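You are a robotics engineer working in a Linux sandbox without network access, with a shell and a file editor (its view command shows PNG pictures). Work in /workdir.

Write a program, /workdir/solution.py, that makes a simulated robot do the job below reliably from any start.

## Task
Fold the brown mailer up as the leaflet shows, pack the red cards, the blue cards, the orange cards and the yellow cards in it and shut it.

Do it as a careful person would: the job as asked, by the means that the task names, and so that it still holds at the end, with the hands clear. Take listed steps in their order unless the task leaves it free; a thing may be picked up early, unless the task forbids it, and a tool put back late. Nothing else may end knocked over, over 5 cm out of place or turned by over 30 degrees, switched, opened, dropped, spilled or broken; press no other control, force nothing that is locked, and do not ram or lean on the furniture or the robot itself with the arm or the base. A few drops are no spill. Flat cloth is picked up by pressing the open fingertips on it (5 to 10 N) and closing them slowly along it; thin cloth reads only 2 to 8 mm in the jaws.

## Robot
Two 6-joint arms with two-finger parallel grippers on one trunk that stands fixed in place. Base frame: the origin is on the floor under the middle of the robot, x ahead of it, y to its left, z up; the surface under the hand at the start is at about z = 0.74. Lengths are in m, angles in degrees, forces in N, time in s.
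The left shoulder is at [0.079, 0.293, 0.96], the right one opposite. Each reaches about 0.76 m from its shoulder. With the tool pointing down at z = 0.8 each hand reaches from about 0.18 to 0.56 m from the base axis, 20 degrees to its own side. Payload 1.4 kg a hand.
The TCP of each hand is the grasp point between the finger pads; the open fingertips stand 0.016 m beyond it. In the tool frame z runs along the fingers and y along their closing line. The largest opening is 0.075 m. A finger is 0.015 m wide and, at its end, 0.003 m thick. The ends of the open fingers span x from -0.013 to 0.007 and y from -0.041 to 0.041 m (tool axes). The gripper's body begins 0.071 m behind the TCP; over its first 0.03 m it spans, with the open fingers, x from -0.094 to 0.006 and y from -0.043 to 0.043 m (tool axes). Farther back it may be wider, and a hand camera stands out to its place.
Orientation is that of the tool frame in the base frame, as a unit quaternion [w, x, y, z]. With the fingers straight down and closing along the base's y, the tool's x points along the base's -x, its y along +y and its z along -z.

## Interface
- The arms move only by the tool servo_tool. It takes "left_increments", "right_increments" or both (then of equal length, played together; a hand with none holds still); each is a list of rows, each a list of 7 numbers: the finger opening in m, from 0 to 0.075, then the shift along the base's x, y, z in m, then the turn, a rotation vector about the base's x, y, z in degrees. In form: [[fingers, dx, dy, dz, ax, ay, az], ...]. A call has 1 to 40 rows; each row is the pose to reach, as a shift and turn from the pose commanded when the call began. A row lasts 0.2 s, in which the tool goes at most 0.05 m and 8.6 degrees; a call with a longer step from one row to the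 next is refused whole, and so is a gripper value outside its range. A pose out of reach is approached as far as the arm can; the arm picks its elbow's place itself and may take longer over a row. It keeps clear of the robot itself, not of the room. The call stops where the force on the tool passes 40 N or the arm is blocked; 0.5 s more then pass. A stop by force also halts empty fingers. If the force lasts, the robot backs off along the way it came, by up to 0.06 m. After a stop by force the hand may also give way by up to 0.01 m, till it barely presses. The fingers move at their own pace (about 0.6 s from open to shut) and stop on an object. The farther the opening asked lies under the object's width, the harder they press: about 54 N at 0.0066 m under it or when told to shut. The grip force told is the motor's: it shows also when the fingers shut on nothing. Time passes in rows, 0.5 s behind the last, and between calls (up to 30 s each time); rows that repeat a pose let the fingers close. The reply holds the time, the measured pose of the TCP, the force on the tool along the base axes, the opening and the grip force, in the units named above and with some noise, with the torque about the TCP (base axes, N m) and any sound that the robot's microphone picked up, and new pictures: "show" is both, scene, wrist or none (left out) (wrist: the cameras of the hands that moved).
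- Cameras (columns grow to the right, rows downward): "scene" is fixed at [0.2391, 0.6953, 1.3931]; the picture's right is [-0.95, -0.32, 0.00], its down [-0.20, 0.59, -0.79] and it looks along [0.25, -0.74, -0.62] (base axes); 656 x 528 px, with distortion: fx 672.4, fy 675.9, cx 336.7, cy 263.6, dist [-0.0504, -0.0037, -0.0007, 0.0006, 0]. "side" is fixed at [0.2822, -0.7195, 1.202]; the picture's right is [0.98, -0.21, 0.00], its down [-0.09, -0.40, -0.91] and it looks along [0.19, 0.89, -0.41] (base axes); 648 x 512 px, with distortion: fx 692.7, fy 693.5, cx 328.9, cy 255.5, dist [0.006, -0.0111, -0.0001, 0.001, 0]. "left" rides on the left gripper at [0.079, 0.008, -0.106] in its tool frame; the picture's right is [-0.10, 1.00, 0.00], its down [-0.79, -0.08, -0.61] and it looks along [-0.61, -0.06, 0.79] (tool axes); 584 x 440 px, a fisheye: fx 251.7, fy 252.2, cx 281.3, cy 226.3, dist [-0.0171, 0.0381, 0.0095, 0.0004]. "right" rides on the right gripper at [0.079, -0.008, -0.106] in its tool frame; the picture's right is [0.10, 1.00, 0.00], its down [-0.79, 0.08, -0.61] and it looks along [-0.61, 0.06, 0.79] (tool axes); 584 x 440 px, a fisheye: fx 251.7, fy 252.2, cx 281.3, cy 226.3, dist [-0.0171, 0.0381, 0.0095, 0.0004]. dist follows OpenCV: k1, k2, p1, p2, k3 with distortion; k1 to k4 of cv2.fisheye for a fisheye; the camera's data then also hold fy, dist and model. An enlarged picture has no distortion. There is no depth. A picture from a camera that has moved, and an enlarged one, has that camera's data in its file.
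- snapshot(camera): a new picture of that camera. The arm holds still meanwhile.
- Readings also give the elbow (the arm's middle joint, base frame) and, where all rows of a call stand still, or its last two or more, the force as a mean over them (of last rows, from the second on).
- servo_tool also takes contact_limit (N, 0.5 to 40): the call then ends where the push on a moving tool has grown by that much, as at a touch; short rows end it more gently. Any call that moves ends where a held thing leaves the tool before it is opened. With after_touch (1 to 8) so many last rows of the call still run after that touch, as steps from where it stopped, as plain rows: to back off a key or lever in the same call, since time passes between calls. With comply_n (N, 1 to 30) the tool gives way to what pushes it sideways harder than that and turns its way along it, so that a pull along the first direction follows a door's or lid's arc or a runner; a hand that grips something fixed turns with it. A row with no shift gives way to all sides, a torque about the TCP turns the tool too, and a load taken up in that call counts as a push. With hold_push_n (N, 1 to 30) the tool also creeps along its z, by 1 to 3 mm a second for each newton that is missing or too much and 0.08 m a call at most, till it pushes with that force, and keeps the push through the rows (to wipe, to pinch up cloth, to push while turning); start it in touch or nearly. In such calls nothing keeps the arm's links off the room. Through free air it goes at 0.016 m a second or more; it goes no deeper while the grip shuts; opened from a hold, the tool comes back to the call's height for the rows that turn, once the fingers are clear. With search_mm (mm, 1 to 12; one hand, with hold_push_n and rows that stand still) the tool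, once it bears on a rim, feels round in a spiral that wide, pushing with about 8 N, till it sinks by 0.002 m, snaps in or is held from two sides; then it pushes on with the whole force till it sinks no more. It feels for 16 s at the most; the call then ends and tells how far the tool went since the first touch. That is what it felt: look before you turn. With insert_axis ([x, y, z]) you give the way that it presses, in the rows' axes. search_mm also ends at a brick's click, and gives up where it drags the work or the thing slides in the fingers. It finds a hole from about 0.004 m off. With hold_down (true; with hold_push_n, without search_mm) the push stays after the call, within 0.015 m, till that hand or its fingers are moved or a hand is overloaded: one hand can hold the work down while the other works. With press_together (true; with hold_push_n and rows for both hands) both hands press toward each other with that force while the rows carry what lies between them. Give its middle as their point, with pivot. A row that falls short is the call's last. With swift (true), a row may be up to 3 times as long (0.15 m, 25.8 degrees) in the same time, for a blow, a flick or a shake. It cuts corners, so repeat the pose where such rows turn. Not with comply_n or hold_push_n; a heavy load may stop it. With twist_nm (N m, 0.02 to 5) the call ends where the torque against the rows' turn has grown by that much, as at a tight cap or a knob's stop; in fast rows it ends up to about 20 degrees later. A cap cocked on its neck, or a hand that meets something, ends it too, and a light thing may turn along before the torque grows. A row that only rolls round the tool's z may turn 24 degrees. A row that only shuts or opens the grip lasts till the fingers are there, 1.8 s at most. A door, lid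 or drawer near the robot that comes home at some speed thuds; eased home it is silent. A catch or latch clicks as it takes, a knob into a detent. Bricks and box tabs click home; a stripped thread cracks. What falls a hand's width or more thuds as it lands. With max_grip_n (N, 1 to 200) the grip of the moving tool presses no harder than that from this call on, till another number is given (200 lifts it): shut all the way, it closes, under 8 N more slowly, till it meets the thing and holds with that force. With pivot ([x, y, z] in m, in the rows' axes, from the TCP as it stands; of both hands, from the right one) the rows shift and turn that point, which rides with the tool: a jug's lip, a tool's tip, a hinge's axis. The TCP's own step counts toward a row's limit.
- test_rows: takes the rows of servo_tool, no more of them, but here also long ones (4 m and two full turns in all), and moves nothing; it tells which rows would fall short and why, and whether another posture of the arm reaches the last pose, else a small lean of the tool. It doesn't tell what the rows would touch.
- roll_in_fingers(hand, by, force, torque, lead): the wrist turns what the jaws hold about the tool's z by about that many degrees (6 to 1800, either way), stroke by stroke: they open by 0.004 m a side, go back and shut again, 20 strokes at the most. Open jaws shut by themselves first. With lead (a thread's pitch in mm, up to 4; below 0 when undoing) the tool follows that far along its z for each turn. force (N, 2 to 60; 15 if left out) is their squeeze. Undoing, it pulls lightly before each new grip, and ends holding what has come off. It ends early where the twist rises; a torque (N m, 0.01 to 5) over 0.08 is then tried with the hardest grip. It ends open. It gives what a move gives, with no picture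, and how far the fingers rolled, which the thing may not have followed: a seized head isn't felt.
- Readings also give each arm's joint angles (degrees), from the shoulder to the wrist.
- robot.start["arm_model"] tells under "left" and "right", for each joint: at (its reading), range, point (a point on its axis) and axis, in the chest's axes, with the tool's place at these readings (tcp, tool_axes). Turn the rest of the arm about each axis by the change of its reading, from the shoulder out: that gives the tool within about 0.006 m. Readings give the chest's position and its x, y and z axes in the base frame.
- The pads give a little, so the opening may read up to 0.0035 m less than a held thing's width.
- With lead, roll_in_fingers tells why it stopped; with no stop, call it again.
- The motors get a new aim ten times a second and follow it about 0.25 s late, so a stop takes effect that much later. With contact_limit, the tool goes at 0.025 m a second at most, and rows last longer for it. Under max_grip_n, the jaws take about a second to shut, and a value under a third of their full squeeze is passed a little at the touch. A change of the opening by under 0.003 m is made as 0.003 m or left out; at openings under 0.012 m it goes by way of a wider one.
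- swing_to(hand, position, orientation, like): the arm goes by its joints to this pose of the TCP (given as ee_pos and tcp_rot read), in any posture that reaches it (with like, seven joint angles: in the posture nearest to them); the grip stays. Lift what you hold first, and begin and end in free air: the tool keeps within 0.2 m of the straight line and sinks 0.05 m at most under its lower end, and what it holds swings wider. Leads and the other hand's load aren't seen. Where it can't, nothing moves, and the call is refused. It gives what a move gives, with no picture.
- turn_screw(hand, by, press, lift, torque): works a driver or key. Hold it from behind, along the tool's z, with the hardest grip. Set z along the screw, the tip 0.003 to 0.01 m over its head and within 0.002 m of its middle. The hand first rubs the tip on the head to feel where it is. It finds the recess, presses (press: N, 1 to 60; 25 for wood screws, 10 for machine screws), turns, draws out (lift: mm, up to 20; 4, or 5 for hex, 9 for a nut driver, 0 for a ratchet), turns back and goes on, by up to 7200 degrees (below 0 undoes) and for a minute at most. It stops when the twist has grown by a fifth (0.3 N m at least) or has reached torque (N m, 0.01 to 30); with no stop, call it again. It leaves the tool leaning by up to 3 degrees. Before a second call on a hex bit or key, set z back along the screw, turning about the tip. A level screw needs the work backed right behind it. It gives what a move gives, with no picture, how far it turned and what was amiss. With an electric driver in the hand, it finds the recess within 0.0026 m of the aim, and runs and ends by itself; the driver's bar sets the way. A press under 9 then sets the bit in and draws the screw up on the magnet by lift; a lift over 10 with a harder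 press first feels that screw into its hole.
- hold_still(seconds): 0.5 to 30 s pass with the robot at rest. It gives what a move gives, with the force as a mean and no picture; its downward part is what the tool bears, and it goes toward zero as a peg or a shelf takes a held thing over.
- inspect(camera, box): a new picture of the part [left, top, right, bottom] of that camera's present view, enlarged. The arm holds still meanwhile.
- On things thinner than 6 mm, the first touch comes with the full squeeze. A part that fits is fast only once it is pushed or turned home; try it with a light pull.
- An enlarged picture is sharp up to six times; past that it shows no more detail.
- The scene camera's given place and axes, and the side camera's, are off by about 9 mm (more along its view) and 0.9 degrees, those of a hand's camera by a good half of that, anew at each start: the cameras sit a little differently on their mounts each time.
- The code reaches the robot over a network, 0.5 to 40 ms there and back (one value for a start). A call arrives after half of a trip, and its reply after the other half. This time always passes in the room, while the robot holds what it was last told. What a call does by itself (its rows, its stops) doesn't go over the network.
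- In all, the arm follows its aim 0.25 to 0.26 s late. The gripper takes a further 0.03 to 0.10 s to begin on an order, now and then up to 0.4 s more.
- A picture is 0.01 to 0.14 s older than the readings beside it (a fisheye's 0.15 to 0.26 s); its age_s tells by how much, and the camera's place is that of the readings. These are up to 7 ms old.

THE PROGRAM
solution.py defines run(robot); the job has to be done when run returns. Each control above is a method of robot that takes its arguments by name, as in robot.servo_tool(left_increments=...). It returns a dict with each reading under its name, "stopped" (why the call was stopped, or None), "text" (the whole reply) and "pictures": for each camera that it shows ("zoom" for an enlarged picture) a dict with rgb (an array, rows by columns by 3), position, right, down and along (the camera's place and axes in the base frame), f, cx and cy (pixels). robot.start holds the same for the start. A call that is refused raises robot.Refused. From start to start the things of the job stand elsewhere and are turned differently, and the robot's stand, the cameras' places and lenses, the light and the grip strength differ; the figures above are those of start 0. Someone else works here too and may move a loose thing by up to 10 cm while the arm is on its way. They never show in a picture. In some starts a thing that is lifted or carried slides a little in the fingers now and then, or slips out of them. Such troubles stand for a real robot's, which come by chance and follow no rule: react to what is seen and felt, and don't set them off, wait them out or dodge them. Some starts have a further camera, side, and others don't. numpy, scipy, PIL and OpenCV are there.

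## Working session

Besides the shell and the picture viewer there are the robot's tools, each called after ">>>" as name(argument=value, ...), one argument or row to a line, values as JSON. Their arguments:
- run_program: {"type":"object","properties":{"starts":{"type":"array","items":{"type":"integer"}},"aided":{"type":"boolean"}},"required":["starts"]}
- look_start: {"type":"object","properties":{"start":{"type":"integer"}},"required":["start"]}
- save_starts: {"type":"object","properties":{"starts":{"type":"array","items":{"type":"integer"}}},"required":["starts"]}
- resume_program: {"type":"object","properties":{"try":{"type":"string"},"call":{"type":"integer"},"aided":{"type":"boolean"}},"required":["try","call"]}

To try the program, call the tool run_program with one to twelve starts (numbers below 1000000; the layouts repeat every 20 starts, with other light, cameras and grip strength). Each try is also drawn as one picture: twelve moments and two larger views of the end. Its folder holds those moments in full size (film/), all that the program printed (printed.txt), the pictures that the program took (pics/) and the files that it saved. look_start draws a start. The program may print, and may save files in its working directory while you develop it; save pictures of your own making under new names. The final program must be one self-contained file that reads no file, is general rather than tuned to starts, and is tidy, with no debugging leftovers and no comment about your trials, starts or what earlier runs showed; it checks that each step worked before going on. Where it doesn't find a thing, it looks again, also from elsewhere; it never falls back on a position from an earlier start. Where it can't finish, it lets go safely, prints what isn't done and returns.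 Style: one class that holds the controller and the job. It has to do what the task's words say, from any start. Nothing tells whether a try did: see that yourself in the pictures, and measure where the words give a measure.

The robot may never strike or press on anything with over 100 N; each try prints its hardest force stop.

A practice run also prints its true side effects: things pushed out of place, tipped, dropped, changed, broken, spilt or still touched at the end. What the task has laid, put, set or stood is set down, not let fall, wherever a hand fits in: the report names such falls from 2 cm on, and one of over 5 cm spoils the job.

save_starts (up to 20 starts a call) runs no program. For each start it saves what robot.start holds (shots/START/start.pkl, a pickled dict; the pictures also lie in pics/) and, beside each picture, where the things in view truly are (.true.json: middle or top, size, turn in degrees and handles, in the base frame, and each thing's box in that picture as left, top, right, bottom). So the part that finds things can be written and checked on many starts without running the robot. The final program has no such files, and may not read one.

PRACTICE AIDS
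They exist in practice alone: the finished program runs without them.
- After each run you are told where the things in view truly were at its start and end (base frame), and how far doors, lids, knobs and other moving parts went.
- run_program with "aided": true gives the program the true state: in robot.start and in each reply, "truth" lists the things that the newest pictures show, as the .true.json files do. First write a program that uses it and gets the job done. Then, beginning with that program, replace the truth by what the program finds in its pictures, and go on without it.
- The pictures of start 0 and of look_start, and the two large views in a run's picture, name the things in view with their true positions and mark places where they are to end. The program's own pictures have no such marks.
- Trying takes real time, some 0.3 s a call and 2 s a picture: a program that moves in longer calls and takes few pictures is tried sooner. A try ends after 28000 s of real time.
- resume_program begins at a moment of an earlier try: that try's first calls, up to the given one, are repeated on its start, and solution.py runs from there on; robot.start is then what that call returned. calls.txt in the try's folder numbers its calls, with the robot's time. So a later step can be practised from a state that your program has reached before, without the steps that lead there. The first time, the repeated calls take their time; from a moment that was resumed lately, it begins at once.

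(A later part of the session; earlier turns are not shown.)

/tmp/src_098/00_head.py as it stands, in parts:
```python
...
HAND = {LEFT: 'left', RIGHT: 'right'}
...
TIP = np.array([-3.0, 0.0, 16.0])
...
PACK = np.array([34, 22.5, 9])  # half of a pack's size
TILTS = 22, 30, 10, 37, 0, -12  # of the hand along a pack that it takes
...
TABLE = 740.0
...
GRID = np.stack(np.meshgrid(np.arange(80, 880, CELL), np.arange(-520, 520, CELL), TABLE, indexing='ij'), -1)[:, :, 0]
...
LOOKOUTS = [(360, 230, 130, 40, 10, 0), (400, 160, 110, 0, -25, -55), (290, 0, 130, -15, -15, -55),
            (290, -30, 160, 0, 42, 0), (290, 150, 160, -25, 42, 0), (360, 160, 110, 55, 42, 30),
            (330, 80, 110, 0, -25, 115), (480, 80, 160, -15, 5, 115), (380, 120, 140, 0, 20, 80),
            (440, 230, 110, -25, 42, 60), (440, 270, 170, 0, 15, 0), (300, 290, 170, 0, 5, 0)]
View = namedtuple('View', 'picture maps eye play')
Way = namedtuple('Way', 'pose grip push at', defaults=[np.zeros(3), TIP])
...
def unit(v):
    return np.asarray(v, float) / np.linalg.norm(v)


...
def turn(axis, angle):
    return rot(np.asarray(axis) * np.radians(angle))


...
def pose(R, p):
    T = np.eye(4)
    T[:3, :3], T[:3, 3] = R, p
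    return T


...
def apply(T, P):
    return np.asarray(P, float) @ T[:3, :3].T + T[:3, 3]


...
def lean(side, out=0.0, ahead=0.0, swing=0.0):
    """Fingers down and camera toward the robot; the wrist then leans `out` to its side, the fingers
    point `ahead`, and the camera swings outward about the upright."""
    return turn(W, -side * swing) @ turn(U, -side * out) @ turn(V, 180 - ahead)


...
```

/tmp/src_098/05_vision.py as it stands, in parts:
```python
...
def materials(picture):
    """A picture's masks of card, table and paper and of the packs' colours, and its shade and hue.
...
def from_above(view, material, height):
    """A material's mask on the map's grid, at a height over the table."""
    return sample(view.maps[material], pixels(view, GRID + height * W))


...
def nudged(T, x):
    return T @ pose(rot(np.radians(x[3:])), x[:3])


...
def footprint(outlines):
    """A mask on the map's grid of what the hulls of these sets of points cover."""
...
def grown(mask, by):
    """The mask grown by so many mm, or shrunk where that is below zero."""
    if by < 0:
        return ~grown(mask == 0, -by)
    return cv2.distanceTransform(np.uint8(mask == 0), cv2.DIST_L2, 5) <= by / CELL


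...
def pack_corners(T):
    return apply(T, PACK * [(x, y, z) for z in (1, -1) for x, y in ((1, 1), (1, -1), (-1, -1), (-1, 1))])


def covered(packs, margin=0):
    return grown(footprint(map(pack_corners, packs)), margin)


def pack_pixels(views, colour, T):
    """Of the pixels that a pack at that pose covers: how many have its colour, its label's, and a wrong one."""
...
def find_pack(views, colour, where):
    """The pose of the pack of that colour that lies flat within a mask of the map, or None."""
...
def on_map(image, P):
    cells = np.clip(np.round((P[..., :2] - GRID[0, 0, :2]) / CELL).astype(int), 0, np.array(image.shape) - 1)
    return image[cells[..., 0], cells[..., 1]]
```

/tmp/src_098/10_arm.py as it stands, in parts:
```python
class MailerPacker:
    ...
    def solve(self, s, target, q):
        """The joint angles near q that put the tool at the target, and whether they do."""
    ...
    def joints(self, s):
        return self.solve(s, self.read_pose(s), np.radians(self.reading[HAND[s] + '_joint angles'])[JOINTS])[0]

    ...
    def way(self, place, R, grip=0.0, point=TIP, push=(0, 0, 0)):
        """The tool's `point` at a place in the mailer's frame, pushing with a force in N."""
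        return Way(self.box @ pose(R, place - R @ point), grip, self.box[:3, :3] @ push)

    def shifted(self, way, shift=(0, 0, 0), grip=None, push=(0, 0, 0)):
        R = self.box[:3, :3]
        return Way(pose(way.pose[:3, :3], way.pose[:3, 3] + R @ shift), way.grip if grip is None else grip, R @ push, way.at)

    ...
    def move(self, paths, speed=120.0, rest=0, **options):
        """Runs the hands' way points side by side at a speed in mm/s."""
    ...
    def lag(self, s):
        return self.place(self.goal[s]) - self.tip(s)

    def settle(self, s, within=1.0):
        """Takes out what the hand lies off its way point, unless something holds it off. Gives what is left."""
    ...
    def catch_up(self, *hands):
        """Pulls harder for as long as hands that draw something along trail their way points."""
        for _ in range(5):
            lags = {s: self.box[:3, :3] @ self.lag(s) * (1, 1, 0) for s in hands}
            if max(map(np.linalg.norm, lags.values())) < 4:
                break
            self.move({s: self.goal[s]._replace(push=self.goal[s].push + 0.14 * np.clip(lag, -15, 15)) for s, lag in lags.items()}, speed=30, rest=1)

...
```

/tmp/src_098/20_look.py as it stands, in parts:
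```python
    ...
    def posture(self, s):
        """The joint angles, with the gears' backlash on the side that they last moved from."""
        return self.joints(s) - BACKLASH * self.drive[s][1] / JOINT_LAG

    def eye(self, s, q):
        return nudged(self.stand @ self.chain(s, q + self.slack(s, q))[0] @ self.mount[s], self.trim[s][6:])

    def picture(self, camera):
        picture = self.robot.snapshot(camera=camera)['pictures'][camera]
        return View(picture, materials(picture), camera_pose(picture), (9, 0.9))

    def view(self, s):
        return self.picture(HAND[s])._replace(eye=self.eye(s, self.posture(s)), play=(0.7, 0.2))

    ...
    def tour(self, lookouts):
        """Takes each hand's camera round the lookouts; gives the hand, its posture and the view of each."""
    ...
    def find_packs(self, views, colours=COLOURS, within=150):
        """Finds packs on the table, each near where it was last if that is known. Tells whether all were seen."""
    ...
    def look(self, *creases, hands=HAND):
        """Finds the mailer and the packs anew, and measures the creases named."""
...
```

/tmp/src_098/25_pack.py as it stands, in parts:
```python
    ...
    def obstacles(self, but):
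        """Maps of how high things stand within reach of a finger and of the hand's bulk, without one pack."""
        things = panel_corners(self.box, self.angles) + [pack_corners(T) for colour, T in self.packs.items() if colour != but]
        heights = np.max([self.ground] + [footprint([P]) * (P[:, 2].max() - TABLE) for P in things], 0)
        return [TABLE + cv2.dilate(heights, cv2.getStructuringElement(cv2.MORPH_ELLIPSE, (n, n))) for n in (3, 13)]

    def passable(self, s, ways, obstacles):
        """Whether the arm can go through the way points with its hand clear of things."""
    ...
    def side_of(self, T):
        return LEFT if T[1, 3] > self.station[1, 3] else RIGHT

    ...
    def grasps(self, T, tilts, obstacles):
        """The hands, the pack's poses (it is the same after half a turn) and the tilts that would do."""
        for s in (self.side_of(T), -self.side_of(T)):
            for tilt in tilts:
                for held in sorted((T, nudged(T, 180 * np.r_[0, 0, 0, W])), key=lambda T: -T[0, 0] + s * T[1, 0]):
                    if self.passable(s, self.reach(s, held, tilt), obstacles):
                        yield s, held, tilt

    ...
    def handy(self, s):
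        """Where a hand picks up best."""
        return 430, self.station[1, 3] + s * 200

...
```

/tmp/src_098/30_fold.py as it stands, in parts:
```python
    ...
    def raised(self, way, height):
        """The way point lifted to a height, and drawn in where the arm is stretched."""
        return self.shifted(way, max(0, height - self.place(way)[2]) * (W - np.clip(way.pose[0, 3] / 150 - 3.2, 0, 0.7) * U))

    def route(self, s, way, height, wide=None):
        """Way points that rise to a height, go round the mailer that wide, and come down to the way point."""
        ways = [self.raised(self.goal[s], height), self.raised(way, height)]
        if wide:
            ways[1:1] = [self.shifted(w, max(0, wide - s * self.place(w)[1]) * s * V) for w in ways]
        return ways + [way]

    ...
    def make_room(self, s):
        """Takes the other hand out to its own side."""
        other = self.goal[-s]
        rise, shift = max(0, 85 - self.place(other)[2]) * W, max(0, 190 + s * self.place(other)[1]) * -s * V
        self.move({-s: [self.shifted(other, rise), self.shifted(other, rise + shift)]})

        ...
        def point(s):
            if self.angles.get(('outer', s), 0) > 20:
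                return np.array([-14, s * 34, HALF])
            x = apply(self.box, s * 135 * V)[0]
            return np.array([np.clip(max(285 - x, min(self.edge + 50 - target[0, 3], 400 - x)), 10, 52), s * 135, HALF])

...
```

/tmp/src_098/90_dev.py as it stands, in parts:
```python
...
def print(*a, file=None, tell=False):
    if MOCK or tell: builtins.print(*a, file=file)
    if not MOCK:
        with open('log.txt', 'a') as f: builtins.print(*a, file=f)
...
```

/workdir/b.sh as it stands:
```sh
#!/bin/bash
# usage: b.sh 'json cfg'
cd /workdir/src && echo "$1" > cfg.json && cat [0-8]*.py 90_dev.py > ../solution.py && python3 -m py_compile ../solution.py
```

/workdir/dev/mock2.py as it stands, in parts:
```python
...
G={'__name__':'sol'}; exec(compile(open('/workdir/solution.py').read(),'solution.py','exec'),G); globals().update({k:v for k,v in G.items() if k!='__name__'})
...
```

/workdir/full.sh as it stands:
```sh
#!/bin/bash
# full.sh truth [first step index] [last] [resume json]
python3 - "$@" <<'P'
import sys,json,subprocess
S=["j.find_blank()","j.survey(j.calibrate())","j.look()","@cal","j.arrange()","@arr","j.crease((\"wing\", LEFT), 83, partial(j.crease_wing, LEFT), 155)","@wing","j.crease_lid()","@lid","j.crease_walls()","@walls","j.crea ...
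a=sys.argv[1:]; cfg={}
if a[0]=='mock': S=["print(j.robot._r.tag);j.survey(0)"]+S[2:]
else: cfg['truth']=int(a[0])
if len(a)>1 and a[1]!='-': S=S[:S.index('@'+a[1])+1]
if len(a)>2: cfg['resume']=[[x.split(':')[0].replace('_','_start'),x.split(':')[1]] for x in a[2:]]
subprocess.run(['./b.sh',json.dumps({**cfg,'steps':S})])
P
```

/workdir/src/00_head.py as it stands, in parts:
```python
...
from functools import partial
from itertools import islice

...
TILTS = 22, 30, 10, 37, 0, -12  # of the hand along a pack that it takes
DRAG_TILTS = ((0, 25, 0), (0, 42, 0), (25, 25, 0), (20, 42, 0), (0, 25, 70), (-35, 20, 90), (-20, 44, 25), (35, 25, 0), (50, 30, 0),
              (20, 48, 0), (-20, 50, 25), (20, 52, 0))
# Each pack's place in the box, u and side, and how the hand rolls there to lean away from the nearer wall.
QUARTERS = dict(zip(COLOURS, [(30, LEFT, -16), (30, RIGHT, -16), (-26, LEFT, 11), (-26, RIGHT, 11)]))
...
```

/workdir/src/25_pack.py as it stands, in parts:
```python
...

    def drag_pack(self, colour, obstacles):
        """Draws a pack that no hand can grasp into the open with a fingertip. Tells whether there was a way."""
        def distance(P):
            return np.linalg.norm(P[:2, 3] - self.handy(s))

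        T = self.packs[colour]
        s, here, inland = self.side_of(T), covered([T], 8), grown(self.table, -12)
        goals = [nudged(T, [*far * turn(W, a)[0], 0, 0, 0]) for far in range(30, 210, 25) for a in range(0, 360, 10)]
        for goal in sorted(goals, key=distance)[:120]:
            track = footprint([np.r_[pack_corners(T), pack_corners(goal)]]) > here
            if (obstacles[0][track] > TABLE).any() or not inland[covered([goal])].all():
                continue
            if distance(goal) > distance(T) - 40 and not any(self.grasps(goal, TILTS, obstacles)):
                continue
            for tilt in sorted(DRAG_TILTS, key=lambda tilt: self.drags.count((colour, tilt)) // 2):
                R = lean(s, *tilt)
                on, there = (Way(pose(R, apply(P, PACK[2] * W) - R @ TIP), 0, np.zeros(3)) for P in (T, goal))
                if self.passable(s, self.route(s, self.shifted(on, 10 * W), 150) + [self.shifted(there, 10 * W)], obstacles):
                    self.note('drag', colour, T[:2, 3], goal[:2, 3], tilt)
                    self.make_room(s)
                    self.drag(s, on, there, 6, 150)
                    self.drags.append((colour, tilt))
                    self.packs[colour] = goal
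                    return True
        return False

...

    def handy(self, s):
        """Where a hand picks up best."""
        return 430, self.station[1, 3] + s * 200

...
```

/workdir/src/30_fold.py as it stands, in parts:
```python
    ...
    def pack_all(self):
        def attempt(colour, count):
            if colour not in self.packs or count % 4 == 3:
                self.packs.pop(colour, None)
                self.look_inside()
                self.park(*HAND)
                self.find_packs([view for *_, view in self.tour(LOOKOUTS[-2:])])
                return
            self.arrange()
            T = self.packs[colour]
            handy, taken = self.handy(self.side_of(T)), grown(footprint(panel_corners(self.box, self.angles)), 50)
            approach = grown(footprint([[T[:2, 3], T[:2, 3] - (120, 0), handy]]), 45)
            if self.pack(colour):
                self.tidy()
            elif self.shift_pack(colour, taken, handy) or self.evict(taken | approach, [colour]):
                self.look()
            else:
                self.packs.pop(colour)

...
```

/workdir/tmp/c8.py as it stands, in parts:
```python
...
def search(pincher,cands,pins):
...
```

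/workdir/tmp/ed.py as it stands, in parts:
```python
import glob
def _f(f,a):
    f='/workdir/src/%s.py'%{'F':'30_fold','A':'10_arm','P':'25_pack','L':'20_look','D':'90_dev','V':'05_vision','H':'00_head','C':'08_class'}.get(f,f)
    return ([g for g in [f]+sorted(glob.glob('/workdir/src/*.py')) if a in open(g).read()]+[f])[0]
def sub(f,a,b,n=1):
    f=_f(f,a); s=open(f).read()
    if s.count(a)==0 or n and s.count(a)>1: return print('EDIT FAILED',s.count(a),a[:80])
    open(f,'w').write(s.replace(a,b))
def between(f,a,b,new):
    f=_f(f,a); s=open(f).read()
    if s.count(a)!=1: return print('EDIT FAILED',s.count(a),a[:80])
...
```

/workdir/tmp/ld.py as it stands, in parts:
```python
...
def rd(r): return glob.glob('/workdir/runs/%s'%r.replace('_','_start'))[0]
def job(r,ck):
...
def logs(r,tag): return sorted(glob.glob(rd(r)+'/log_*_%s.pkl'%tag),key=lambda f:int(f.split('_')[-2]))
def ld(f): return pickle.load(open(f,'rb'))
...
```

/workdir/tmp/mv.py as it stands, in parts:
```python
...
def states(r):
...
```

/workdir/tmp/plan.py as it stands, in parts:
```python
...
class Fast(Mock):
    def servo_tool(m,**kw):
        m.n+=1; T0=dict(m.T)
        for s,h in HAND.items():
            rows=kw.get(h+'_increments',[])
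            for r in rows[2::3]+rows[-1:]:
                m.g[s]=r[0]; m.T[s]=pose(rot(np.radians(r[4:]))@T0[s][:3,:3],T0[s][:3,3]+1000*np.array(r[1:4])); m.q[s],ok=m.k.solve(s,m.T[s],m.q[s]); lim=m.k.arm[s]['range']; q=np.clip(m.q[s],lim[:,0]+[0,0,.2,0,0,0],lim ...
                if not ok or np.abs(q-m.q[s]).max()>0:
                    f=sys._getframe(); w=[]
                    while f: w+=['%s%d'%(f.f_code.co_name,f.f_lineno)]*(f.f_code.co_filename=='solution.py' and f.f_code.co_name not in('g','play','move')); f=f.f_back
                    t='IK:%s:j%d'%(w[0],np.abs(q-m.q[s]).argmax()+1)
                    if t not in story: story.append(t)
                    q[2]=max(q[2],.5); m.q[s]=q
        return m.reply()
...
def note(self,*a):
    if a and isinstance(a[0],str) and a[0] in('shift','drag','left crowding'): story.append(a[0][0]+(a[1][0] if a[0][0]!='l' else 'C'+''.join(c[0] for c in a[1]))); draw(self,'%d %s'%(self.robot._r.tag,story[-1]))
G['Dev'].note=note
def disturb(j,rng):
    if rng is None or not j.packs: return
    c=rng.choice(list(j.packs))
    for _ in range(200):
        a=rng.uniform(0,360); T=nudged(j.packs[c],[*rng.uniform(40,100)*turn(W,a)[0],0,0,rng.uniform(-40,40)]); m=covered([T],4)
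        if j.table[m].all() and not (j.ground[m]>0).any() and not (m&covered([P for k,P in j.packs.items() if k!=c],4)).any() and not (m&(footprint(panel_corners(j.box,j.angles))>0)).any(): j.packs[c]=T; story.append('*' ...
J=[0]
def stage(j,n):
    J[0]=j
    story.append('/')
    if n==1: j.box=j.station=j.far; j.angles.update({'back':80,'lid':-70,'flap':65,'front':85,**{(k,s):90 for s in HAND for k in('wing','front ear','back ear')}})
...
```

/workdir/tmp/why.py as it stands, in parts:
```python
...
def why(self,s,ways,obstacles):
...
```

>>> run_program(
  starts=[57,51],
  aided=true,
)

```text
start 57: the program ran to its end; ended at 287 s after 186 calls; force stops 0; side effects: none; picture: runs/099_start57/film.png
truly, at the start (base frame, m): brown mailer middle [0.419, 0.044, 0.741], turned -65.0 degrees; red cards middle [0.534, 0.315, 0.749], turned -97.0 degrees; brown mailer inside top [0.422, 0.046, 0.743], turned -65.0 degrees; blue cards middle [0.6, -0.123, 0.749], turned -173.0 degrees; orange cards middle [0.699, 0.31, 0.749], turned 88.0 degrees; yellow cards middle [0.72, -0.112, 0.749], turned 175.0 degrees; pink ticket roll middle [0.338, -0.333, 0.755], turned -65.0 degrees; pink ticket roll middle [0.41, -0.332, 0.755], turned -15.0 degrees; pink ticket roll middle [0.334, -0.26, 0.755], turned -90.0 degrees; pink ticket roll middle [0.406, -0.258, 0.755], turned -40.0 degrees; pink ticket roll middle [0.472, -0.288, 0.755], turned 10.0 degrees; brown mailer left inner wall middle [0.341, 0.214, 0.741], turned to 0.0 degrees (shut 90.0, open 0.0); peg stand middle [0.597, -0.29, 0.767], turned -90.0 degrees; brown mailer right front ear middle [0.385, -0.102, 0.741], turned to -0.0 degrees (shut 90.0, open 0.0); brown mailer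 left wall top middle [0.354, 0.185, 0.741], turned to 0.0 degrees (shut 90.0, open 0.0); brown mailer right inner wall middle [0.497, -0.125, 0.741], turned to 0.0 degrees (shut 90.0, open 0.0)
truly, at the end (base frame, m): brown mailer middle [0.419, 0.044, 0.741], turned -65.0 degrees; red cards middle [0.521, 0.307, 0.749], turned -99.0 degrees; brown mailer inside top [0.422, 0.046, 0.743], turned -65.0 degrees; blue cards middle [0.6, -0.123, 0.749], turned -173.0 degrees; orange cards middle [0.699, 0.31, 0.749], turned 88.0 degrees; yellow cards middle [0.72, -0.112, 0.749], turned 175.0 degrees; brown mailer right front ear middle [0.385, -0.102, 0.741], turned to -0.0 degrees (shut 90.0, open 0.0); brown mailer left inner wall middle [0.341, 0.214, 0.741], turned to 0.0 degrees (shut 90.0, open 0.0); brown mailer left wall top middle [0.354, 0.185, 0.741], turned to 0.0 degrees (shut 90.0, open 0.0); brown mailer left outer wall middle [0.367, 0.155, 0.741], turned to 0.0 degrees (shut 90.0, open 0.0); brown mailer left back ear middle [0.452, 0.19, 0.741], turned to 0.0 degrees (shut 90.0, open 0.0); pink ticket roll middle [0.334, -0.26, 0.755], turned -90.0 degrees; pink ticket roll middle [0.406, -0.258, 0.755], turned -40.0 degrees; brown mailer right outer wall middle [0.47, -0.067, 0.741], turned to 0.0 degrees (shut 90.0, open 0.0); brown mailer right wall top middle [0.484, -0.097, 0.741], turned to 0.0 degrees (shut 90.0, open 0.0); brown mailer right inner wall middle [0.497, -0.125, 0.741], turned to 0.0 degrees (shut 90.0, open 0.0)
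truly, parts that move: brown mailer left inner wall turns from 90 (shut) to 0 (open) degrees: 0 at the start, 0 to 0 on the way, 0 at the end; brown mailer right front ear turns from 90 (shut) to 0 (open) degrees: -0 at the start, -0 to -0 on the way, -0 at the end; brown mailer left wall top turns from 90 (shut) to 0 (open) degrees: 0 at the start, 0 to 0 on the way, 0 at the end; brown mailer right inner wall turns from 90 (shut) to 0 (open) degrees: 0 at the start, 0 to 0 on the way, 0 at the end; brown mailer left outer wall turns from 90 (shut) to 0 (open) degrees: 0 at the start, 0 to 0 on the way, 0 at the end; brown mailer left back ear turns from 90 (shut) to 0 (open) degrees: 0 at the start, 0 to 0 on the way, 0 at the end; brown mailer left front ear turns from 90 (shut) to 0 (open) degrees: -0 at the start, -0 to -0 on the way, -0 at the end; brown mailer left lid wing turns from 90 (shut) to 0 (open) degrees: 0 at the start, 0 to 0 on the way, 0 at the end
(0, 42, 0) -25.0 [-20.  -1.]
(0, 46, 0) -25.0 [-1. -2.]
(0, 50, 0) -25.0 [1. 2.]
(8, 42, 0) -25.0 [-21.  -0.]
(-35, 0, 90) 25.0 [25. -2.]
(-42, 0, 90) -25.0 [-23.   2.]
(-50, 0, 90) 25.0 [ 2. -1.]
(-58, 0, 90) 25.0 [12. -0.]
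(-42, 15, 90) 25.0 [26.  3.]
(-42, -12, 90) -25.0 [85. -6.]
(-50, -20, 90) -25.0 [-2.  0.]
(-50, 10, 90) -25.0 [-0. -1.]
(35, 25, 0) -25.0 [-21.   0.]
(50, 30, 0) -25.0 [-6. -1.]
(0, 25, 0) -25.0 [-20.   1.]
(0, 10, 0) -25.0 [-24.   0.]
(20, 33, 0) -25.0 [-24.  -3.]
END call 186 t 287

start 51: the program ran to its end; ended at 286 s after 188 calls; force stops 0; side effects: none; picture: runs/099_start51/film.png
truly, at the start (base frame, m): brown mailer middle [0.397, 0.07, 0.741], turned -78.0 degrees; red cards middle [0.483, 0.324, 0.749], turned 120.0 degrees; brown mailer inside top [0.401, 0.071, 0.743], turned -78.0 degrees; blue cards middle [0.544, -0.142, 0.749], turned -18.0 degrees; orange cards middle [0.629, 0.314, 0.749], turned -76.0 degrees; yellow cards middle [0.688, -0.086, 0.749], turned 73.0 degrees; brown mailer left inner wall middle [0.357, 0.253, 0.741], turned to 0.0 degrees (shut 90.0, open 0.0); brown mailer left wall top middle [0.363, 0.222, 0.741], turned to 0.0 degrees (shut 90.0, open 0.0); brown mailer left outer wall middle [0.37, 0.19, 0.741], turned to 0.0 degrees (shut 90.0, open 0.0); brown mailer left front ear middle [0.282, 0.166, 0.741], turned to -0.0 degrees (shut 90.0, open 0.0); brown mailer left back ear middle [0.461, 0.206, 0.741], turned to 0.0 degrees (shut 90.0, open 0.0); pink ticket roll middle [0.338, -0.333, 0.755], turned -65.0 degrees; pink ticket roll middle [0.41, -0.332, 0.755], turned -15.0 degrees; brown mailer front wall middle [0.306, 0.05, 0.741], turned to 0.0 degrees (shut 90.0, open 0.0); brown mailer back wall middle [0.488, 0.091, 0.741], turned to -0.0 degrees (shut 90.0, open 0.0); pink ticket roll middle [0.472, -0.288, 0.755], turned 10.0 degrees
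truly, at the end (base frame, m): brown mailer middle [0.397, 0.07, 0.741], turned -78.0 degrees; red cards middle [0.517, 0.335, 0.749], turned 121.0 degrees; brown mailer inside top [0.401, 0.071, 0.743], turned -78.0 degrees; blue cards middle [0.544, -0.142, 0.749], turned -18.0 degrees; orange cards middle [0.629, 0.314, 0.749], turned -76.0 degrees; yellow cards middle [0.688, -0.086, 0.749], turned 73.0 degrees; brown mailer left wall top middle [0.363, 0.222, 0.741], turned to 0.0 degrees (shut 90.0, open 0.0); brown mailer left inner wall middle [0.357, 0.253, 0.741], turned to 0.0 degrees (shut 90.0, open 0.0); brown mailer right front ear middle [0.333, -0.065, 0.741], turned to -0.0 degrees (shut 90.0, open 0.0); brown mailer left outer wall middle [0.37, 0.19, 0.741], turned to 0.0 degrees (shut 90.0, open 0.0); brown mailer right wall top middle [0.43, -0.081, 0.741], turned to 0.0 degrees (shut 90.0, open 0.0); brown mailer right inner wall middle [0.437, -0.112, 0.741], turned to 0.0 degrees (shut 90.0, open 0.0); brown mailer right outer wall middle [0.423, -0.049, 0.741], turned to 0.0 degrees (shut 90.0, open 0.0); brown mailer left back ear middle [0.461, 0.206, 0.741], turned to 0.0 degrees (shut 90.0, open 0.0); brown mailer left front ear middle [0.282, 0.166, 0.741], turned to -0.0 degrees (shut 90.0, open 0.0); pink ticket roll middle [0.406, -0.258, 0.755], turned -40.0 degrees
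truly, parts that move: brown mailer left inner wall turns from 90 (shut) to 0 (open) degrees: 0 at the start, 0 to 0 on the way, 0 at the end; brown mailer left wall top turns from 90 (shut) to 0 (open) degrees: 0 at the start, 0 to 0 on the way, 0 at the end; brown mailer left outer wall turns from 90 (shut) to 0 (open) degrees: 0 at the start, 0 to 0 on the way, 0 at the end; brown mailer left front ear turns from 90 (shut) to 0 (open) degrees: -0 at the start, -0 to -0 on the way, -0 at the end; brown mailer left back ear turns from 90 (shut) to 0 (open) degrees: 0 at the start, 0 to 0 on the way, 0 at the end; brown mailer front wall turns from 90 (shut) to 0 (open) degrees: 0 at the start, 0 to 0 on the way, 0 at the end; brown mailer back wall turns from 90 (shut) to 0 (open) degrees: -0 at the start, -0 to -0 on the way, -0 at the end; brown mailer right front ear turns from 90 (shut) to 0 (open) degrees: -0 at the start, -0 to -0 on the way, -0 at the end
(0, 42, 0) 25.0 [30.  1.]
(0, 46, 0) 25.0 [0. 0.]
(0, 50, 0) 25.0 [-0. -0.]
(8, 42, 0) 25.0 [28.  3.]
(-35, 0, 90) -25.0 [-23.   2.]
(-42, 0, 90) 25.0 [27.  2.]
(-50, 0, 90) -25.0 [-6. -0.]
(-58, 0, 90) -25.0 [-24.   2.]
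(-42, 15, 90) 25.0 [29.  3.]
(-42, -12, 90) -25.0 [-24.   2.]
(-50, -20, 90) 25.0 [22. -0.]
(-50, 10, 90) -25.0 [-1. -0.]
(35, 25, 0) -25.0 [-26.  -2.]
(50, 30, 0) 25.0 [19.  1.]
(0, 25, 0) -25.0 [-24.  -1.]
(0, 10, 0) 25.0 [30.  2.]
(20, 33, 0) -25.0 [-24.  -3.]
END call 188 t 286
```

```bash
cd /workdir && grep -n "^def " src/05_vision.py; sed -n '/^def from_above/,$p' src/05_vision.py; ls runs/098_start57/pics | tail -12; tail -16 runs/098_start57/calls.txt | cut -c1-100
```

```text
1:def rim(outline, step=5):
16:def frames(box, angles):
21:def carried(poses, P):
25:def first_hit(poses, eye, P, own):
38:def visible_rim(poses, eye, panels):
51:def project(picture, P):
62:def sample(image, pixels):
66:def camera_pose(picture):
71:def materials(picture):
90:def pixels(view, P):
94:def from_above(view, material, height):
99:def edge_evidence(view, poses, reach, panels=range(len(PANELS)), outline=0.0):
118:def support(views, box, angles, reach=1, **options):
124:def agreement(views, box, angles):
130:def nudged(T, x):
134:def refine(views, box, angles, play, loose, reaches):
173:def footprint(outlines):
182:def panel_corners(box, angles):
186:def grown(mask, by):
193:def find_shape(views, box, angles, turns, within):
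212:def family(name):
217:def scan_crease(views, box, angles, name, lowest, highest):
224:def pack_corners(T):
228:def covered(packs, margin=0):
232:def pack_pixels(views, colour, T):
247:def find_pack(views, colour, where):
265:def on_map(image, P):
def from_above(view, material, height):
    """A material's mask on the map's grid, at a height over the table."""
    return sample(view.maps[material], pixels(view, GRID + height * W))


def edge_evidence(view, poses, reach, panels=range(len(PANELS)), outline=0.0):
    """Searches the picture across each visible rim point for the end of a plain card face. Gives the
    points' numbers and flat coordinates, their pixels and normals, and the evidence in half pixels."""
    index, flat = visible_rim(poses, view.eye[:3, 3], panels)
    T, out = poses[RIM_PANEL[index]], RIM_OUT[index]
    at, along, beyond = (pixels(view, carried(T, flat + d)) for d in (0, np.cross(out, W), out))
    normal = (along - at)[:, ::-1] * (1, -1)
    normal *= (np.sign((normal * (beyond - at)).sum(1)) / (np.linalg.norm(normal, axis=1) + 1e-9))[:, None]
    lines = at[:, None] + np.arange(-reach - 7, reach + 1.1, 0.5)[:, None] * normal[:, None]
    if not len(at):
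        return index, flat, at, normal, np.zeros((0, 4 * reach + 1))
    shade, card, table = (sample(view.maps[name], lines) for name in ('shade', 'card', 'table'))
    step = np.linalg.norm(shade[:, 4:] - shade[:, :-4], axis=2)
    rough = np.max([step[:, i:i - 12] for i in range(7)], 0)
    evidence = np.tanh(np.maximum(0, step[:, 12:] - 1.2 * rough - 0.02) / 0.2)
    evidence = np.maximum(evidence, outline * card[:, 10:-6] * table[:, 16:])
    return index, flat, at, normal, (evidence - 0.3) * card[:, 8:-8] - 0.5 * table[:, 8:-8]


def support(views, box, angles, reach=1, **options):
    """For each rim point that the views should show, how well they do."""
    poses = frames(box, angles)
    return np.concatenate([edge_evidence(view, poses, reach, **options)[4].max(1) for view in views])


def agreement(views, box, angles):
    """The share of the mailer's edges that the views show, less much for each that has bare table in its place."""
    evidence = support(views, box, angles, outline=OUTLINE)
    return ((evidence > 0.2).sum() - 6 * (evidence < -0.4).sum()) / max(1, len(evidence))


def nudged(T, x):
    return T @ pose(rot(np.radians(x[3:])), x[:3])


def refine(views, box, angles, play, loose, reaches):
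    """Fits the mailer's place, the crease angles in `loose` and the cameras' poses to the pictures' edges.
    `play` and `loose` tell how far each may be off; gives all three anew."""
    spread = np.r_[play, list(loose.values()), np.ravel([np.repeat(view.play, 3) for view in views])]
    first = 3 + len(loose)

    def state(x):
        x = x * spread
        return (nudged(box, np.r_[x[:2], 0, 0, 0, x[2]]), {**angles, **{n: angles.get(n, 0) + d for n, d in zip(loose, x[3:])}},
                [view._replace(eye=nudged(view.eye, d)) for view, d in zip(views, x[first:].reshape(-1, 6))])

    def offsets(x, matches):
        *mailer, seen = state(x)
        poses = frames(*mailer)
        return np.concatenate([((pixels(view, carried(poses[own], flat)) - target) * normal).sum(1)
                               for view, (own, flat, target, normal) in zip(seen, matches)])

    x = np.zeros(len(spread))
    for reach in reaches:
        *mailer, seen = state(x)
        matches = []
        for view in seen:
            index, flat, at, normal, evidence = edge_evidence(view, frames(*mailer), reach)
            shifts = np.linspace(-reach, reach, evidence.shape[1])
            peak = shifts[(evidence - 0.3 * np.abs(shifts) / reach).argmax(1)]
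            weights = np.maximum(0, evidence) ** 2 * (np.abs(shifts - peak[:, None]) <= 1.5)
            good = weights.max(1) > 0.01
            target = at[good] + normal[good] * (weights[good] @ shifts / weights[good].sum(1))[:, None]
            matches.append((RIM_PANEL[index[good]], flat[good], target, normal[good]))
        error = offsets(x, matches)
        J = np.array([offsets(x + d, matches) - error for d in 1e-4 * np.eye(len(x))]).T / 1e-4
        step, scale = np.zeros(len(x)), max(0.7, reach / 4)
        for _ in range(6):
            weights = 0.4 / scale ** 2 / (1 + ((error + J @ step) / scale) ** 2) ** 1.5
            step = -np.linalg.solve(J.T @ (J * weights[:, None]) + np.eye(len(x)), J.T @ (weights * error) + x)
        x += step
    return state(x)


def footprint(outlines):
    """A mask on the map's grid of what the hulls of these sets of points cover."""
    mask = np.zeros(GRID.shape[:2], np.uint8)
    for outline in outlines:
        cells = (np.asarray(outline)[:, 1::-1] - GRID[0, 0, 1::-1]) / CELL
        cv2.fillConvexPoly(mask, cv2.convexHull(np.int32(np.round(16 * cells))), 1, shift=4)
    return mask


def panel_corners(box, angles):
    return [apply(T, np.c_[p.outline, np.zeros(len(p.outline))]) for T, p in zip(frames(box, angles), PANELS.values())]


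def grown(mask, by):
    """The mask grown by so many mm, or shrunk where that is below zero."""
    if by < 0:
        return ~grown(mask == 0, -by)
    return cv2.distanceTransform(np.uint8(mask == 0), cv2.DIST_L2, 5) <= by / CELL


def find_shape(views, box, angles, turns, within):
    """The mailer's rough place near the given one, from its shape against the table."""
    row, column = np.int32(np.round((box[:2, 3] - GRID[0, 0, :2]) / CELL))
    n = int(within / CELL)
    seen = [np.pad(from_above(view, 'card', 2) - from_above(view, 'table', 2), n) for view in views]
    best = -np.inf, None
    for angle in turns:
        turned, scores = nudged(box, [0, 0, 0, 0, 0, angle]), 0
        for view, image in zip(views, seen):
            eye = view.eye[:3, 3]
            shape = footprint([eye + (P - eye) * (eye[2] - TABLE - 2) / np.maximum(eye[2] - P[:, 2:], 30) for P in panel_corners(turned, angles)])
            template = 0.4 * shape + 0.6 * (shape > grown(shape, -28)) - (grown(shape, 28) > shape)
            scores = scores + cv2.matchTemplate(image, np.float32(template), cv2.TM_CCORR)
        if scores.max() > best[0]:
            shift = CELL * (np.array(np.unravel_index(scores.argmax(), scores.shape)) - n)
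            best = scores.max(), pose(np.eye(3), [*shift, 0]) @ turned
    return best[1]


def family(name):
    """The numbers of a panel and of all that hang on it."""
    return [list(PANELS).index(name)] + [i for child, p in PANELS.items() if p.parent == name for i in family(child)]


def scan_crease(views, box, angles, name, lowest, highest):
    """The angle of a crease at which the pictures show its panels' edges best."""
    tried = np.arange(lowest, highest + 1, 2.5)
    scores = [support(views, box, {**angles, name: a}, 2, panels=family(name)).sum() for a in tried]
    return tried[np.argmax(scores - 0.03 * np.abs(tried - angles.get(name, 0)))]


def pack_corners(T):
    return apply(T, PACK * [(x, y, z) for z in (1, -1) for x, y in ((1, 1), (1, -1), (-1, -1), (-1, 1))])


def covered(packs, margin=0):
    return grown(footprint(map(pack_corners, packs)), margin)


def pack_pixels(views, colour, T):
    """Of the pixels that a pack at that pose covers: how many have its colour, its label's, and a wrong one."""
    counts = np.zeros(3)
    for view in views:
        hull = cv2.convexHull(np.float32(pixels(view, pack_corners(T))))[:, 0]
        low = np.maximum(np.int32(hull.min(0)) - 2, 0)
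        window = np.s_[low[1]:max(0, int(hull[:, 1].max()) + 3), low[0]:max(0, int(hull[:, 0].max()) + 3)]
        part = {name: image[window] for name, image in view.maps.items()}
        wrong = 0.3 * part['card'] + sum(part[name] for name in ('table', *COLOURS) if name != colour)
        if wrong.size:
            mask = cv2.fillConvexPoly(np.zeros(wrong.shape, np.uint8), np.int32(16 * (hull - low)), 255, cv2.LINE_AA, 4) / 255
            counts += [(mask * image).sum() for image in (part[colour], part['paper'], wrong)]
    return counts


def find_pack(views, colour, where):
    """The pose of the pack of that colour that lies flat within a mask of the map, or None."""
    tint, label = (sum(from_above(view, name, 18) for view in views) for name in (colour, 'paper'))
    tint, label = cv2.GaussianBlur(tint, (0, 0), 4), cv2.GaussianBlur(label, (0, 0), 2.5)
    likely = where * (tint + np.minimum(tint, label))
    spot = GRID[np.unravel_index(likely.argmax(), likely.shape)] + PACK[2] * W

    def at(x):
        return pose(turn(W, 2 * x[2]), spot + [x[0], x[1], 0])

    fits = [minimize(lambda x: pack_pixels(views, colour, at(x)) @ (-1, -0.7, 1), start, method='Nelder-Mead',
                     options=dict(initial_simplex=start + np.r_[np.zeros((1, 3)), 7 * np.eye(3)], xatol=0.2, fatol=2))
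            for start in np.outer([0, 30, 60], W)]
    T = at(min(fits, key=lambda fit: fit.fun).x)
    tint, label, wrong = pack_pixels(views, colour, T)
    return T if tint > max(100, 1.2 * wrong, 0.4 * label) else None


def on_map(image, P):
    cells = np.clip(np.round((P[..., :2] - GRID[0, 0, :2]) / CELL).astype(int), 0, np.array(image.shape) - 1)
    return image[cells[..., 0], cells[..., 1]]


900_right.json
900_right.png
903_left.json
903_left.png
909_left.json
909_left.png
911_left.json
911_left.png
913_right.json
913_right.png
915_right.json
915_right.png
860 1401.7 s servo_tool
861 1401.7 s snapshot
862 1402.7 s servo_tool
863 1406.7 s servo_tool
864 1406.7 s snapshot
865 1409.6 s servo_tool
866 1410.9 s servo_tool
867 1413.1 s servo_tool
868 1414.8 s servo_tool
869 1414.8 s snapshot
870 1416.6 s servo_tool
871 1416.6 s snapshot
872 1418.4 s servo_tool
873 1418.4 s snapshot
874 1420.2 s servo_tool
875 1420.2 s snapshot
```

```bash
cd /workdir && cat > tmp/t2.py <<'P'
import sys,json; sys.path.insert(0,'/workdir/tmp')
from mv import *
r='098_57'; V_=[]; want={868:(1,'909_left'),870:(1,'911_left'),872:(-1,'913_right'),874:(-1,'915_right')}
st=ld(logs(r,'start')[0])
for n,stack,j in states(r):
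    if n in want:
        s,f=want[n]; p=dict(st['pictures'][HAND[s]]); p['rgb']=cv2.imread(rd(r)+'/pics/'+f+'.png')[...,::-1].copy(); V_.append(View(p,materials(p),j.eye(s,j.posture(s)),(1,1)))
T=job(r,'side2').packs['yellow']
print([pack_pixels([v],'yellow',T).round() for v in V_]); print(on_map(j.table,T[:3,3]),on_map(j.ground,T[:3,3]))
print(find_pack(V_,'yellow',j.table&(j.ground==0))); print(find_pack(V_,'yellow',j.table&(j.ground==0)&covered([T],150)))
tint, label = (sum(from_above(view, name, 18) for view in V_) for name in ('yellow', 'paper'))
tint, label = cv2.GaussianBlur(tint, (0, 0), 4), cv2.GaussianBlur(label, (0, 0), 2.5)
likely = (j.table&(j.ground==0)) * (tint + np.minimum(tint, label)); print(GRID[np.unravel_index(likely.argmax(), likely.shape)],likely.max())
cv2.imwrite('tmp/m1.png',np.vstack([np.hstack([v.picture['rgb'][...,::-1] for v in V_[i:i+2]]) for i in (0,2)]))
P
python3 tmp/t2.py
```

```text
[array([  0.,   0., 153.]), array([ 0.,  0., 19.]), array([206.,  44., 164.]), array([177.,  54.,  95.])]
True 0.0
[[   1.    -0.     0.   749. ]
 [   0.     1.     0.  -111.1]
 [   0.     0.     1.   749. ]
 [   0.     0.     0.     1. ]]
[[   1.    -0.     0.   749. ]
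 [   0.     1.     0.  -111.1]
 [   0.     0.     1.   749. ]
 [   0.     0.     0.     1. ]]
[ 728. -116.  740.] 1.2387654
```

View /workdir/tmp/m1.png

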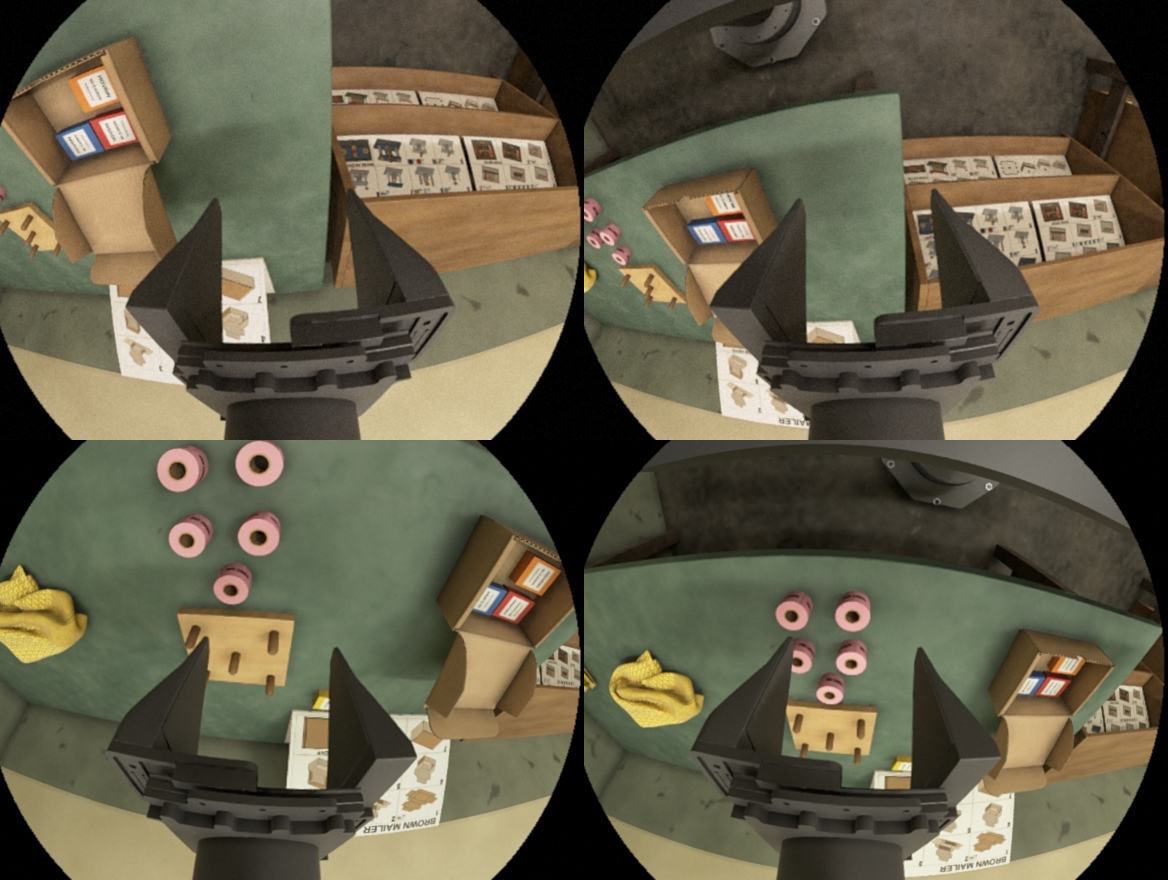

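```bash
cd /workdir && python3 - <<'P'
import sys; sys.path.insert(0,'tmp')
from ed import *
between('H',"DRAG_TILTS =","# Each pack's place",'''# How a hand may lean to draw a pack along: a fingertip that leans by more than 43 degrees slips.
DRAG_TILTS = ((0, 38, 0), (0, 38, 20), (0, 25, 0), (25, 25, 0), (0, 25, 70), (-33, 20, 90), (33, 20, 0), (0, 38, 45),
              (-38, 0, 90), (-38, 0, 110), (38, 0, -45), (-41, 0, 105))
''')
sub('H',"from itertools import islice","from itertools import islice, product")
between('P',"    def drag_pack(","    def handy(",'''    def touches(self, s, colour, obstacles):
        """Ways to set a fingertip on a pack: the tilt, the spot from the pack's middle, and the way point.
        Those come first that were tried least, lie just beyond that middle and do not stretch the arm."""
        top, found = apply(self.packs[colour], PACK[2] * W), []
        for tilt, spot in product(DRAG_TILTS, np.outer([3, -5, -12], U)):
            R = lean(s, *tilt)
            on = Way(pose(R, top + spot - R @ (TIP - np.clip(R[2] * (15, 5, 0), -6, 6))), 0)
            if self.passable(s, self.route(s, self.shifted(on, 10 * W), 150), obstacles):
                elbow = np.degrees(self.solve(s, on.pose, self.joints(s))[0][2])
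                found.append((20 * self.drags.count((colour, tilt)) - 2 * spot[0] - min(elbow, 50), tilt, spot, on))
        return [touch[1:] for touch in sorted(found, key=lambda touch: touch[0])]

    def drag_pack(self, colour, obstacles):
        """Draws a pack that no hand can grasp into the open with a fingertip. Tells whether there was a way."""
        def distance(P):
            return np.linalg.norm(P[:2, 3] - self.handy(s))

        T = self.packs[colour]
        s, here, inland = self.side_of(T), covered([T], 8), grown(self.table, -12)
        touches = self.touches(s, colour, obstacles)
        goals = [nudged(T, [*far * turn(W, a)[0], 0, 0, 0]) for far in range(30, 210, 25) for a in range(0, 360, 10)]
        for goal in sorted(goals, key=distance)[:120]:
            track, shift = footprint([np.r_[pack_corners(T), pack_corners(goal)]]) > here, (goal - T)[:3, 3]
            if (obstacles[0][track] > TABLE).any() or not inland[covered([goal])].all():
                continue
            if distance(goal) > distance(T) - 40 and not any(self.grasps(goal, TILTS, obstacles)):
                continue
            for tilt, spot, on in touches:
                stays_flat = (np.abs((spot + 11 * unit(shift)) @ T[:3, :3]) < PACK - 5).all()
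                above, there = self.shifted(on, 10 * W), on._replace(pose=on.pose + goal - T)
                if stays_flat and self.passable(s, self.route(s, above, 150) + [self.shifted(there, 10 * W)], obstacles):
                    self.note('drag', colour, T[:2, 3], goal[:2, 3], tilt, spot[0])
                    self.make_room(s)
                    self.move({s: self.route(s, self.raised(on, 50), 150)}, speed=160, rest=1)
                    seen = self.find_packs([self.view(s)], [colour], 40)
                    off = (self.packs[colour] - T)[:3, 3]
                    self.note('off', off, seen)
                    if seen and np.linalg.norm(off) < 10 or not seen and (colour, tilt) in self.drags:
                        self.drag(s, self.shifted(on, off @ self.box[:3, :3]), there, 5, 0)
                        self.packs[colour] = goal
                    self.drags.append((colour, tilt))
                    return True
        return False

    def drag(self, s, on, there, force, height):
        """Comes from a height, presses a fingertip on a pack and draws it along."""
        press = -force * W
        pull = press + 0.55 * force * unit((there.pose - on.pose)[:3, 3])
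        self.move({s: self.route(s, self.shifted(on, 10 * W), height)}, speed=100, rest=1)
        self.settle(s, 3)
        self.move({s: [on, on._replace(push=press), on._replace(push=pull), there._replace(push=pull)]}, speed=50, rest=1)
        if self.lag(s)[2] < 7:
            self.catch_up(s)
        self.move({s: [there._replace(push=press), there, there, self.shifted(there, 30 * W)]}, speed=50)

''')
sub('F',"""                self.find_packs([view for *_, view in self.tour(LOOKOUTS[-2:])])
""","""                self.find_packs([view for *_, view in self.tour(LOOKOUTS[-5:])])
                self.look()
""")
P
./full.sh mock; sed -i 's/m.n+=1; T0=dict(m.T)$/m.n+=1; T0=dict(m.T); G["JOINT_LAG"][:]=1e-9/' tmp/plan.py; time python3 tmp/plan.py all 2>&1 | grep -v "Warn\|self.note"
```

```text
0 0 dy so sy sb sr / /
1 0 sb sr / /
2 0 sb / / dr
3 0 sr sb / /
4 0 sy sr / / do
5 0 sb sr / /
6 0 sr sb / /
7 0 so dy sy sr / / sb
8 0 sb sr / /
9 0 sy so sb / / dr so dr
10 0 sy so sr sb / /
11 0 sr / / dy
12 0 / / dr dy
13 0 sb sr sy / /
14 0 db sb / / dy
15 0 sb sr / / so dy
16 0 sy sb sr / / do
17 0 / / db so dy
18 0 do so sr / / so dy
19 0 sr sb / / do do
real	1m10.516s
user	1m8.417s
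sys	0m0.275s
```

```bash
cd /workdir && python3 - <<'P'
import sys; sys.path.insert(0,'tmp')
from ed import *
between('P',"    def drag_pack(","    def drag(",'''    def plan_drag(self, s, colour, obstacles):
        """The hand's tilt, its way point on a pack and the pose that it can draw the pack to, or None."""
        def distance(P):
            return np.linalg.norm(P[:2, 3] - self.handy(s))

        T = self.packs[colour]
        here, inland, touches = covered([T], 8), grown(self.table, -12), self.touches(s, colour, obstacles)
        goals = [nudged(T, [*far * turn(W, a)[0], 0, 0, 0]) for far in range(30, 210, 25) for a in range(0, 360, 10)]
        for goal in sorted(goals, key=distance)[:120]:
            track, heading = footprint([np.r_[pack_corners(T), pack_corners(goal)]]) > here, unit((goal - T)[:3, 3])
            if (obstacles[0][track] > TABLE).any() or not inland[covered([goal])].all():
                continue
            if distance(goal) > distance(T) - 40 and not any(self.grasps(goal, TILTS, obstacles)):
                continue
            for tilt, spot, on in touches:
                stays_flat = (np.abs((spot + 11 * heading) @ T[:3, :3]) < PACK - 5).all()
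                above = self.shifted(on, 10 * W)
                if stays_flat and self.passable(s, self.route(s, above, 150) + [above._replace(pose=above.pose + goal - T)], obstacles):
                    self.note('plan', colour, T[:2, 3], goal[:2, 3], tilt, spot[0])
                    return tilt, on, goal

    def drag_pack(self, colour, obstacles):
        """Looks closely at a pack that no hand can grasp, and draws it into the open. Tells whether there was a way."""
        s = self.side_of(self.packs[colour])
        plan = self.plan_drag(s, colour, obstacles)
        if not plan:
            return False
        self.make_room(s)
        self.move({s: self.route(s, self.raised(plan[1], 55), 150)}, speed=160, rest=1)
        plan = self.find_packs([self.view(s)], [colour], 40) and self.plan_drag(s, colour, obstacles)
        if plan:
            tilt, on, goal = plan
            self.note('drag', colour)
            self.drags.append((colour, tilt))
            self.drag(s, on, on._replace(pose=on.pose + goal - self.packs[colour]), 5, 150)
            self.packs[colour] = goal
        return True

''')
P
./full.sh mock; time python3 tmp/plan.py 0,9,11,12,14,17,18,19 2>&1 | grep -v "Warn\|self.note"; grep -h checkpoint runs/098_start{57,52,54,58}/log.txt | grep "side2\|cal"
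```

```text
0 0 dy so sy sb sr / /
9 0 sy so sb / / dr so dr
11 0 sr / / SETBACK 165 j.pack_all() the yellow cards are not in the mailer
12 0 / / dr dy
14 0 db sb / / dy
17 0 / / db so dy
18 0 do so sr / / so dy
19 0 sr sb / / do do
== checkpoint cal call 62
== checkpoint arr call 87
== checkpoint wing call 134
== checkpoint lid call 225
== checkpoint walls call 369
== checkpoint ears call 501
== checkpoint side1 call 564
== checkpoint side2 call 609
== checkpoint cal call 62
== checkpoint arr call 87
== checkpoint wing call 137
== checkpoint lid call 231
== checkpoint walls call 354
== checkpoint ears call 505
== checkpoint side1 call 577
== checkpoint side2 call 627
== checkpoint packed call 914
== checkpoint end call 1018
== checkpoint cal call 62
== checkpoint arr call 129
== checkpoint wing call 179
== checkpoint lid call 268
== checkpoint walls call 403
== checkpoint ears call 536
== checkpoint side1 call 598
== checkpoint side2 call 650
== checkpoint packed call 810
== checkpoint end call 915
== checkpoint cal call 62
real	1m25.798s
user	1m21.962s
sys	0m0.249s
```

```bash
cd /workdir && cat > tmp/t3.py <<'P'
import re
s=open('/workdir/tmp/plan.py').read()
s=s.replace("G['Dev'].note=note","""G['Dev'].note=note
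exec(re.search(r'def why.*?return out\\[:3\\]',open('/workdir/tmp/why.py').read(),re.S)[0])
old=G['Dev'].plan_drag; N=[0]
def pd(self,s,c,ob):
    r=old(self,s,c,ob); N[0]+=1
    if N[0]<3:
        t=self.touches(s,c,ob); builtins.print(r and r[0],[(a,b[0]) for a,b,_ in t][:5],np.degrees(self.joints(s)),file=sys.stderr)
        if r: N.append(r)
        else: builtins.print(why(self,s,self.route(s,self.shifted(N[1][1],10*W),150),ob),file=sys.stderr)
    return r
G['Dev'].plan_drag=pd""")
exec(s)
P
python3 tmp/t3.py 11
```

```text
11 0 sr / / SETBACK 165 j.pack_all() the yellow cards are not in the mailersolution.py:1046: RuntimeWarning: divide by zero encountered in scalar divide
  self.note('inside', *[(c, T[:2, 3].round().tolist(), round(np.degrees(np.arctan(-T[0, 0] / T[1, 0])))) for c, T in self.packed.items()])
(-38, 0, 110) [((-38, 0, 110), np.float64(3.0)), ((-33, 20, 90), np.float64(3.0)), ((-38, 0, 110), np.float64(-5.0)), ((-33, 20, 90), np.float64(-5.0)), ((-33, 20, 90), np.float64(-12.0))] [ 31.1  10.5 111.5  34.1  82.1 -17.2]
None [] [ 23.8  61.2  63.1  17.8  92.3 -87. ]
[('B4', 0, -1, [569.0, -23.0, 893.0])]
```

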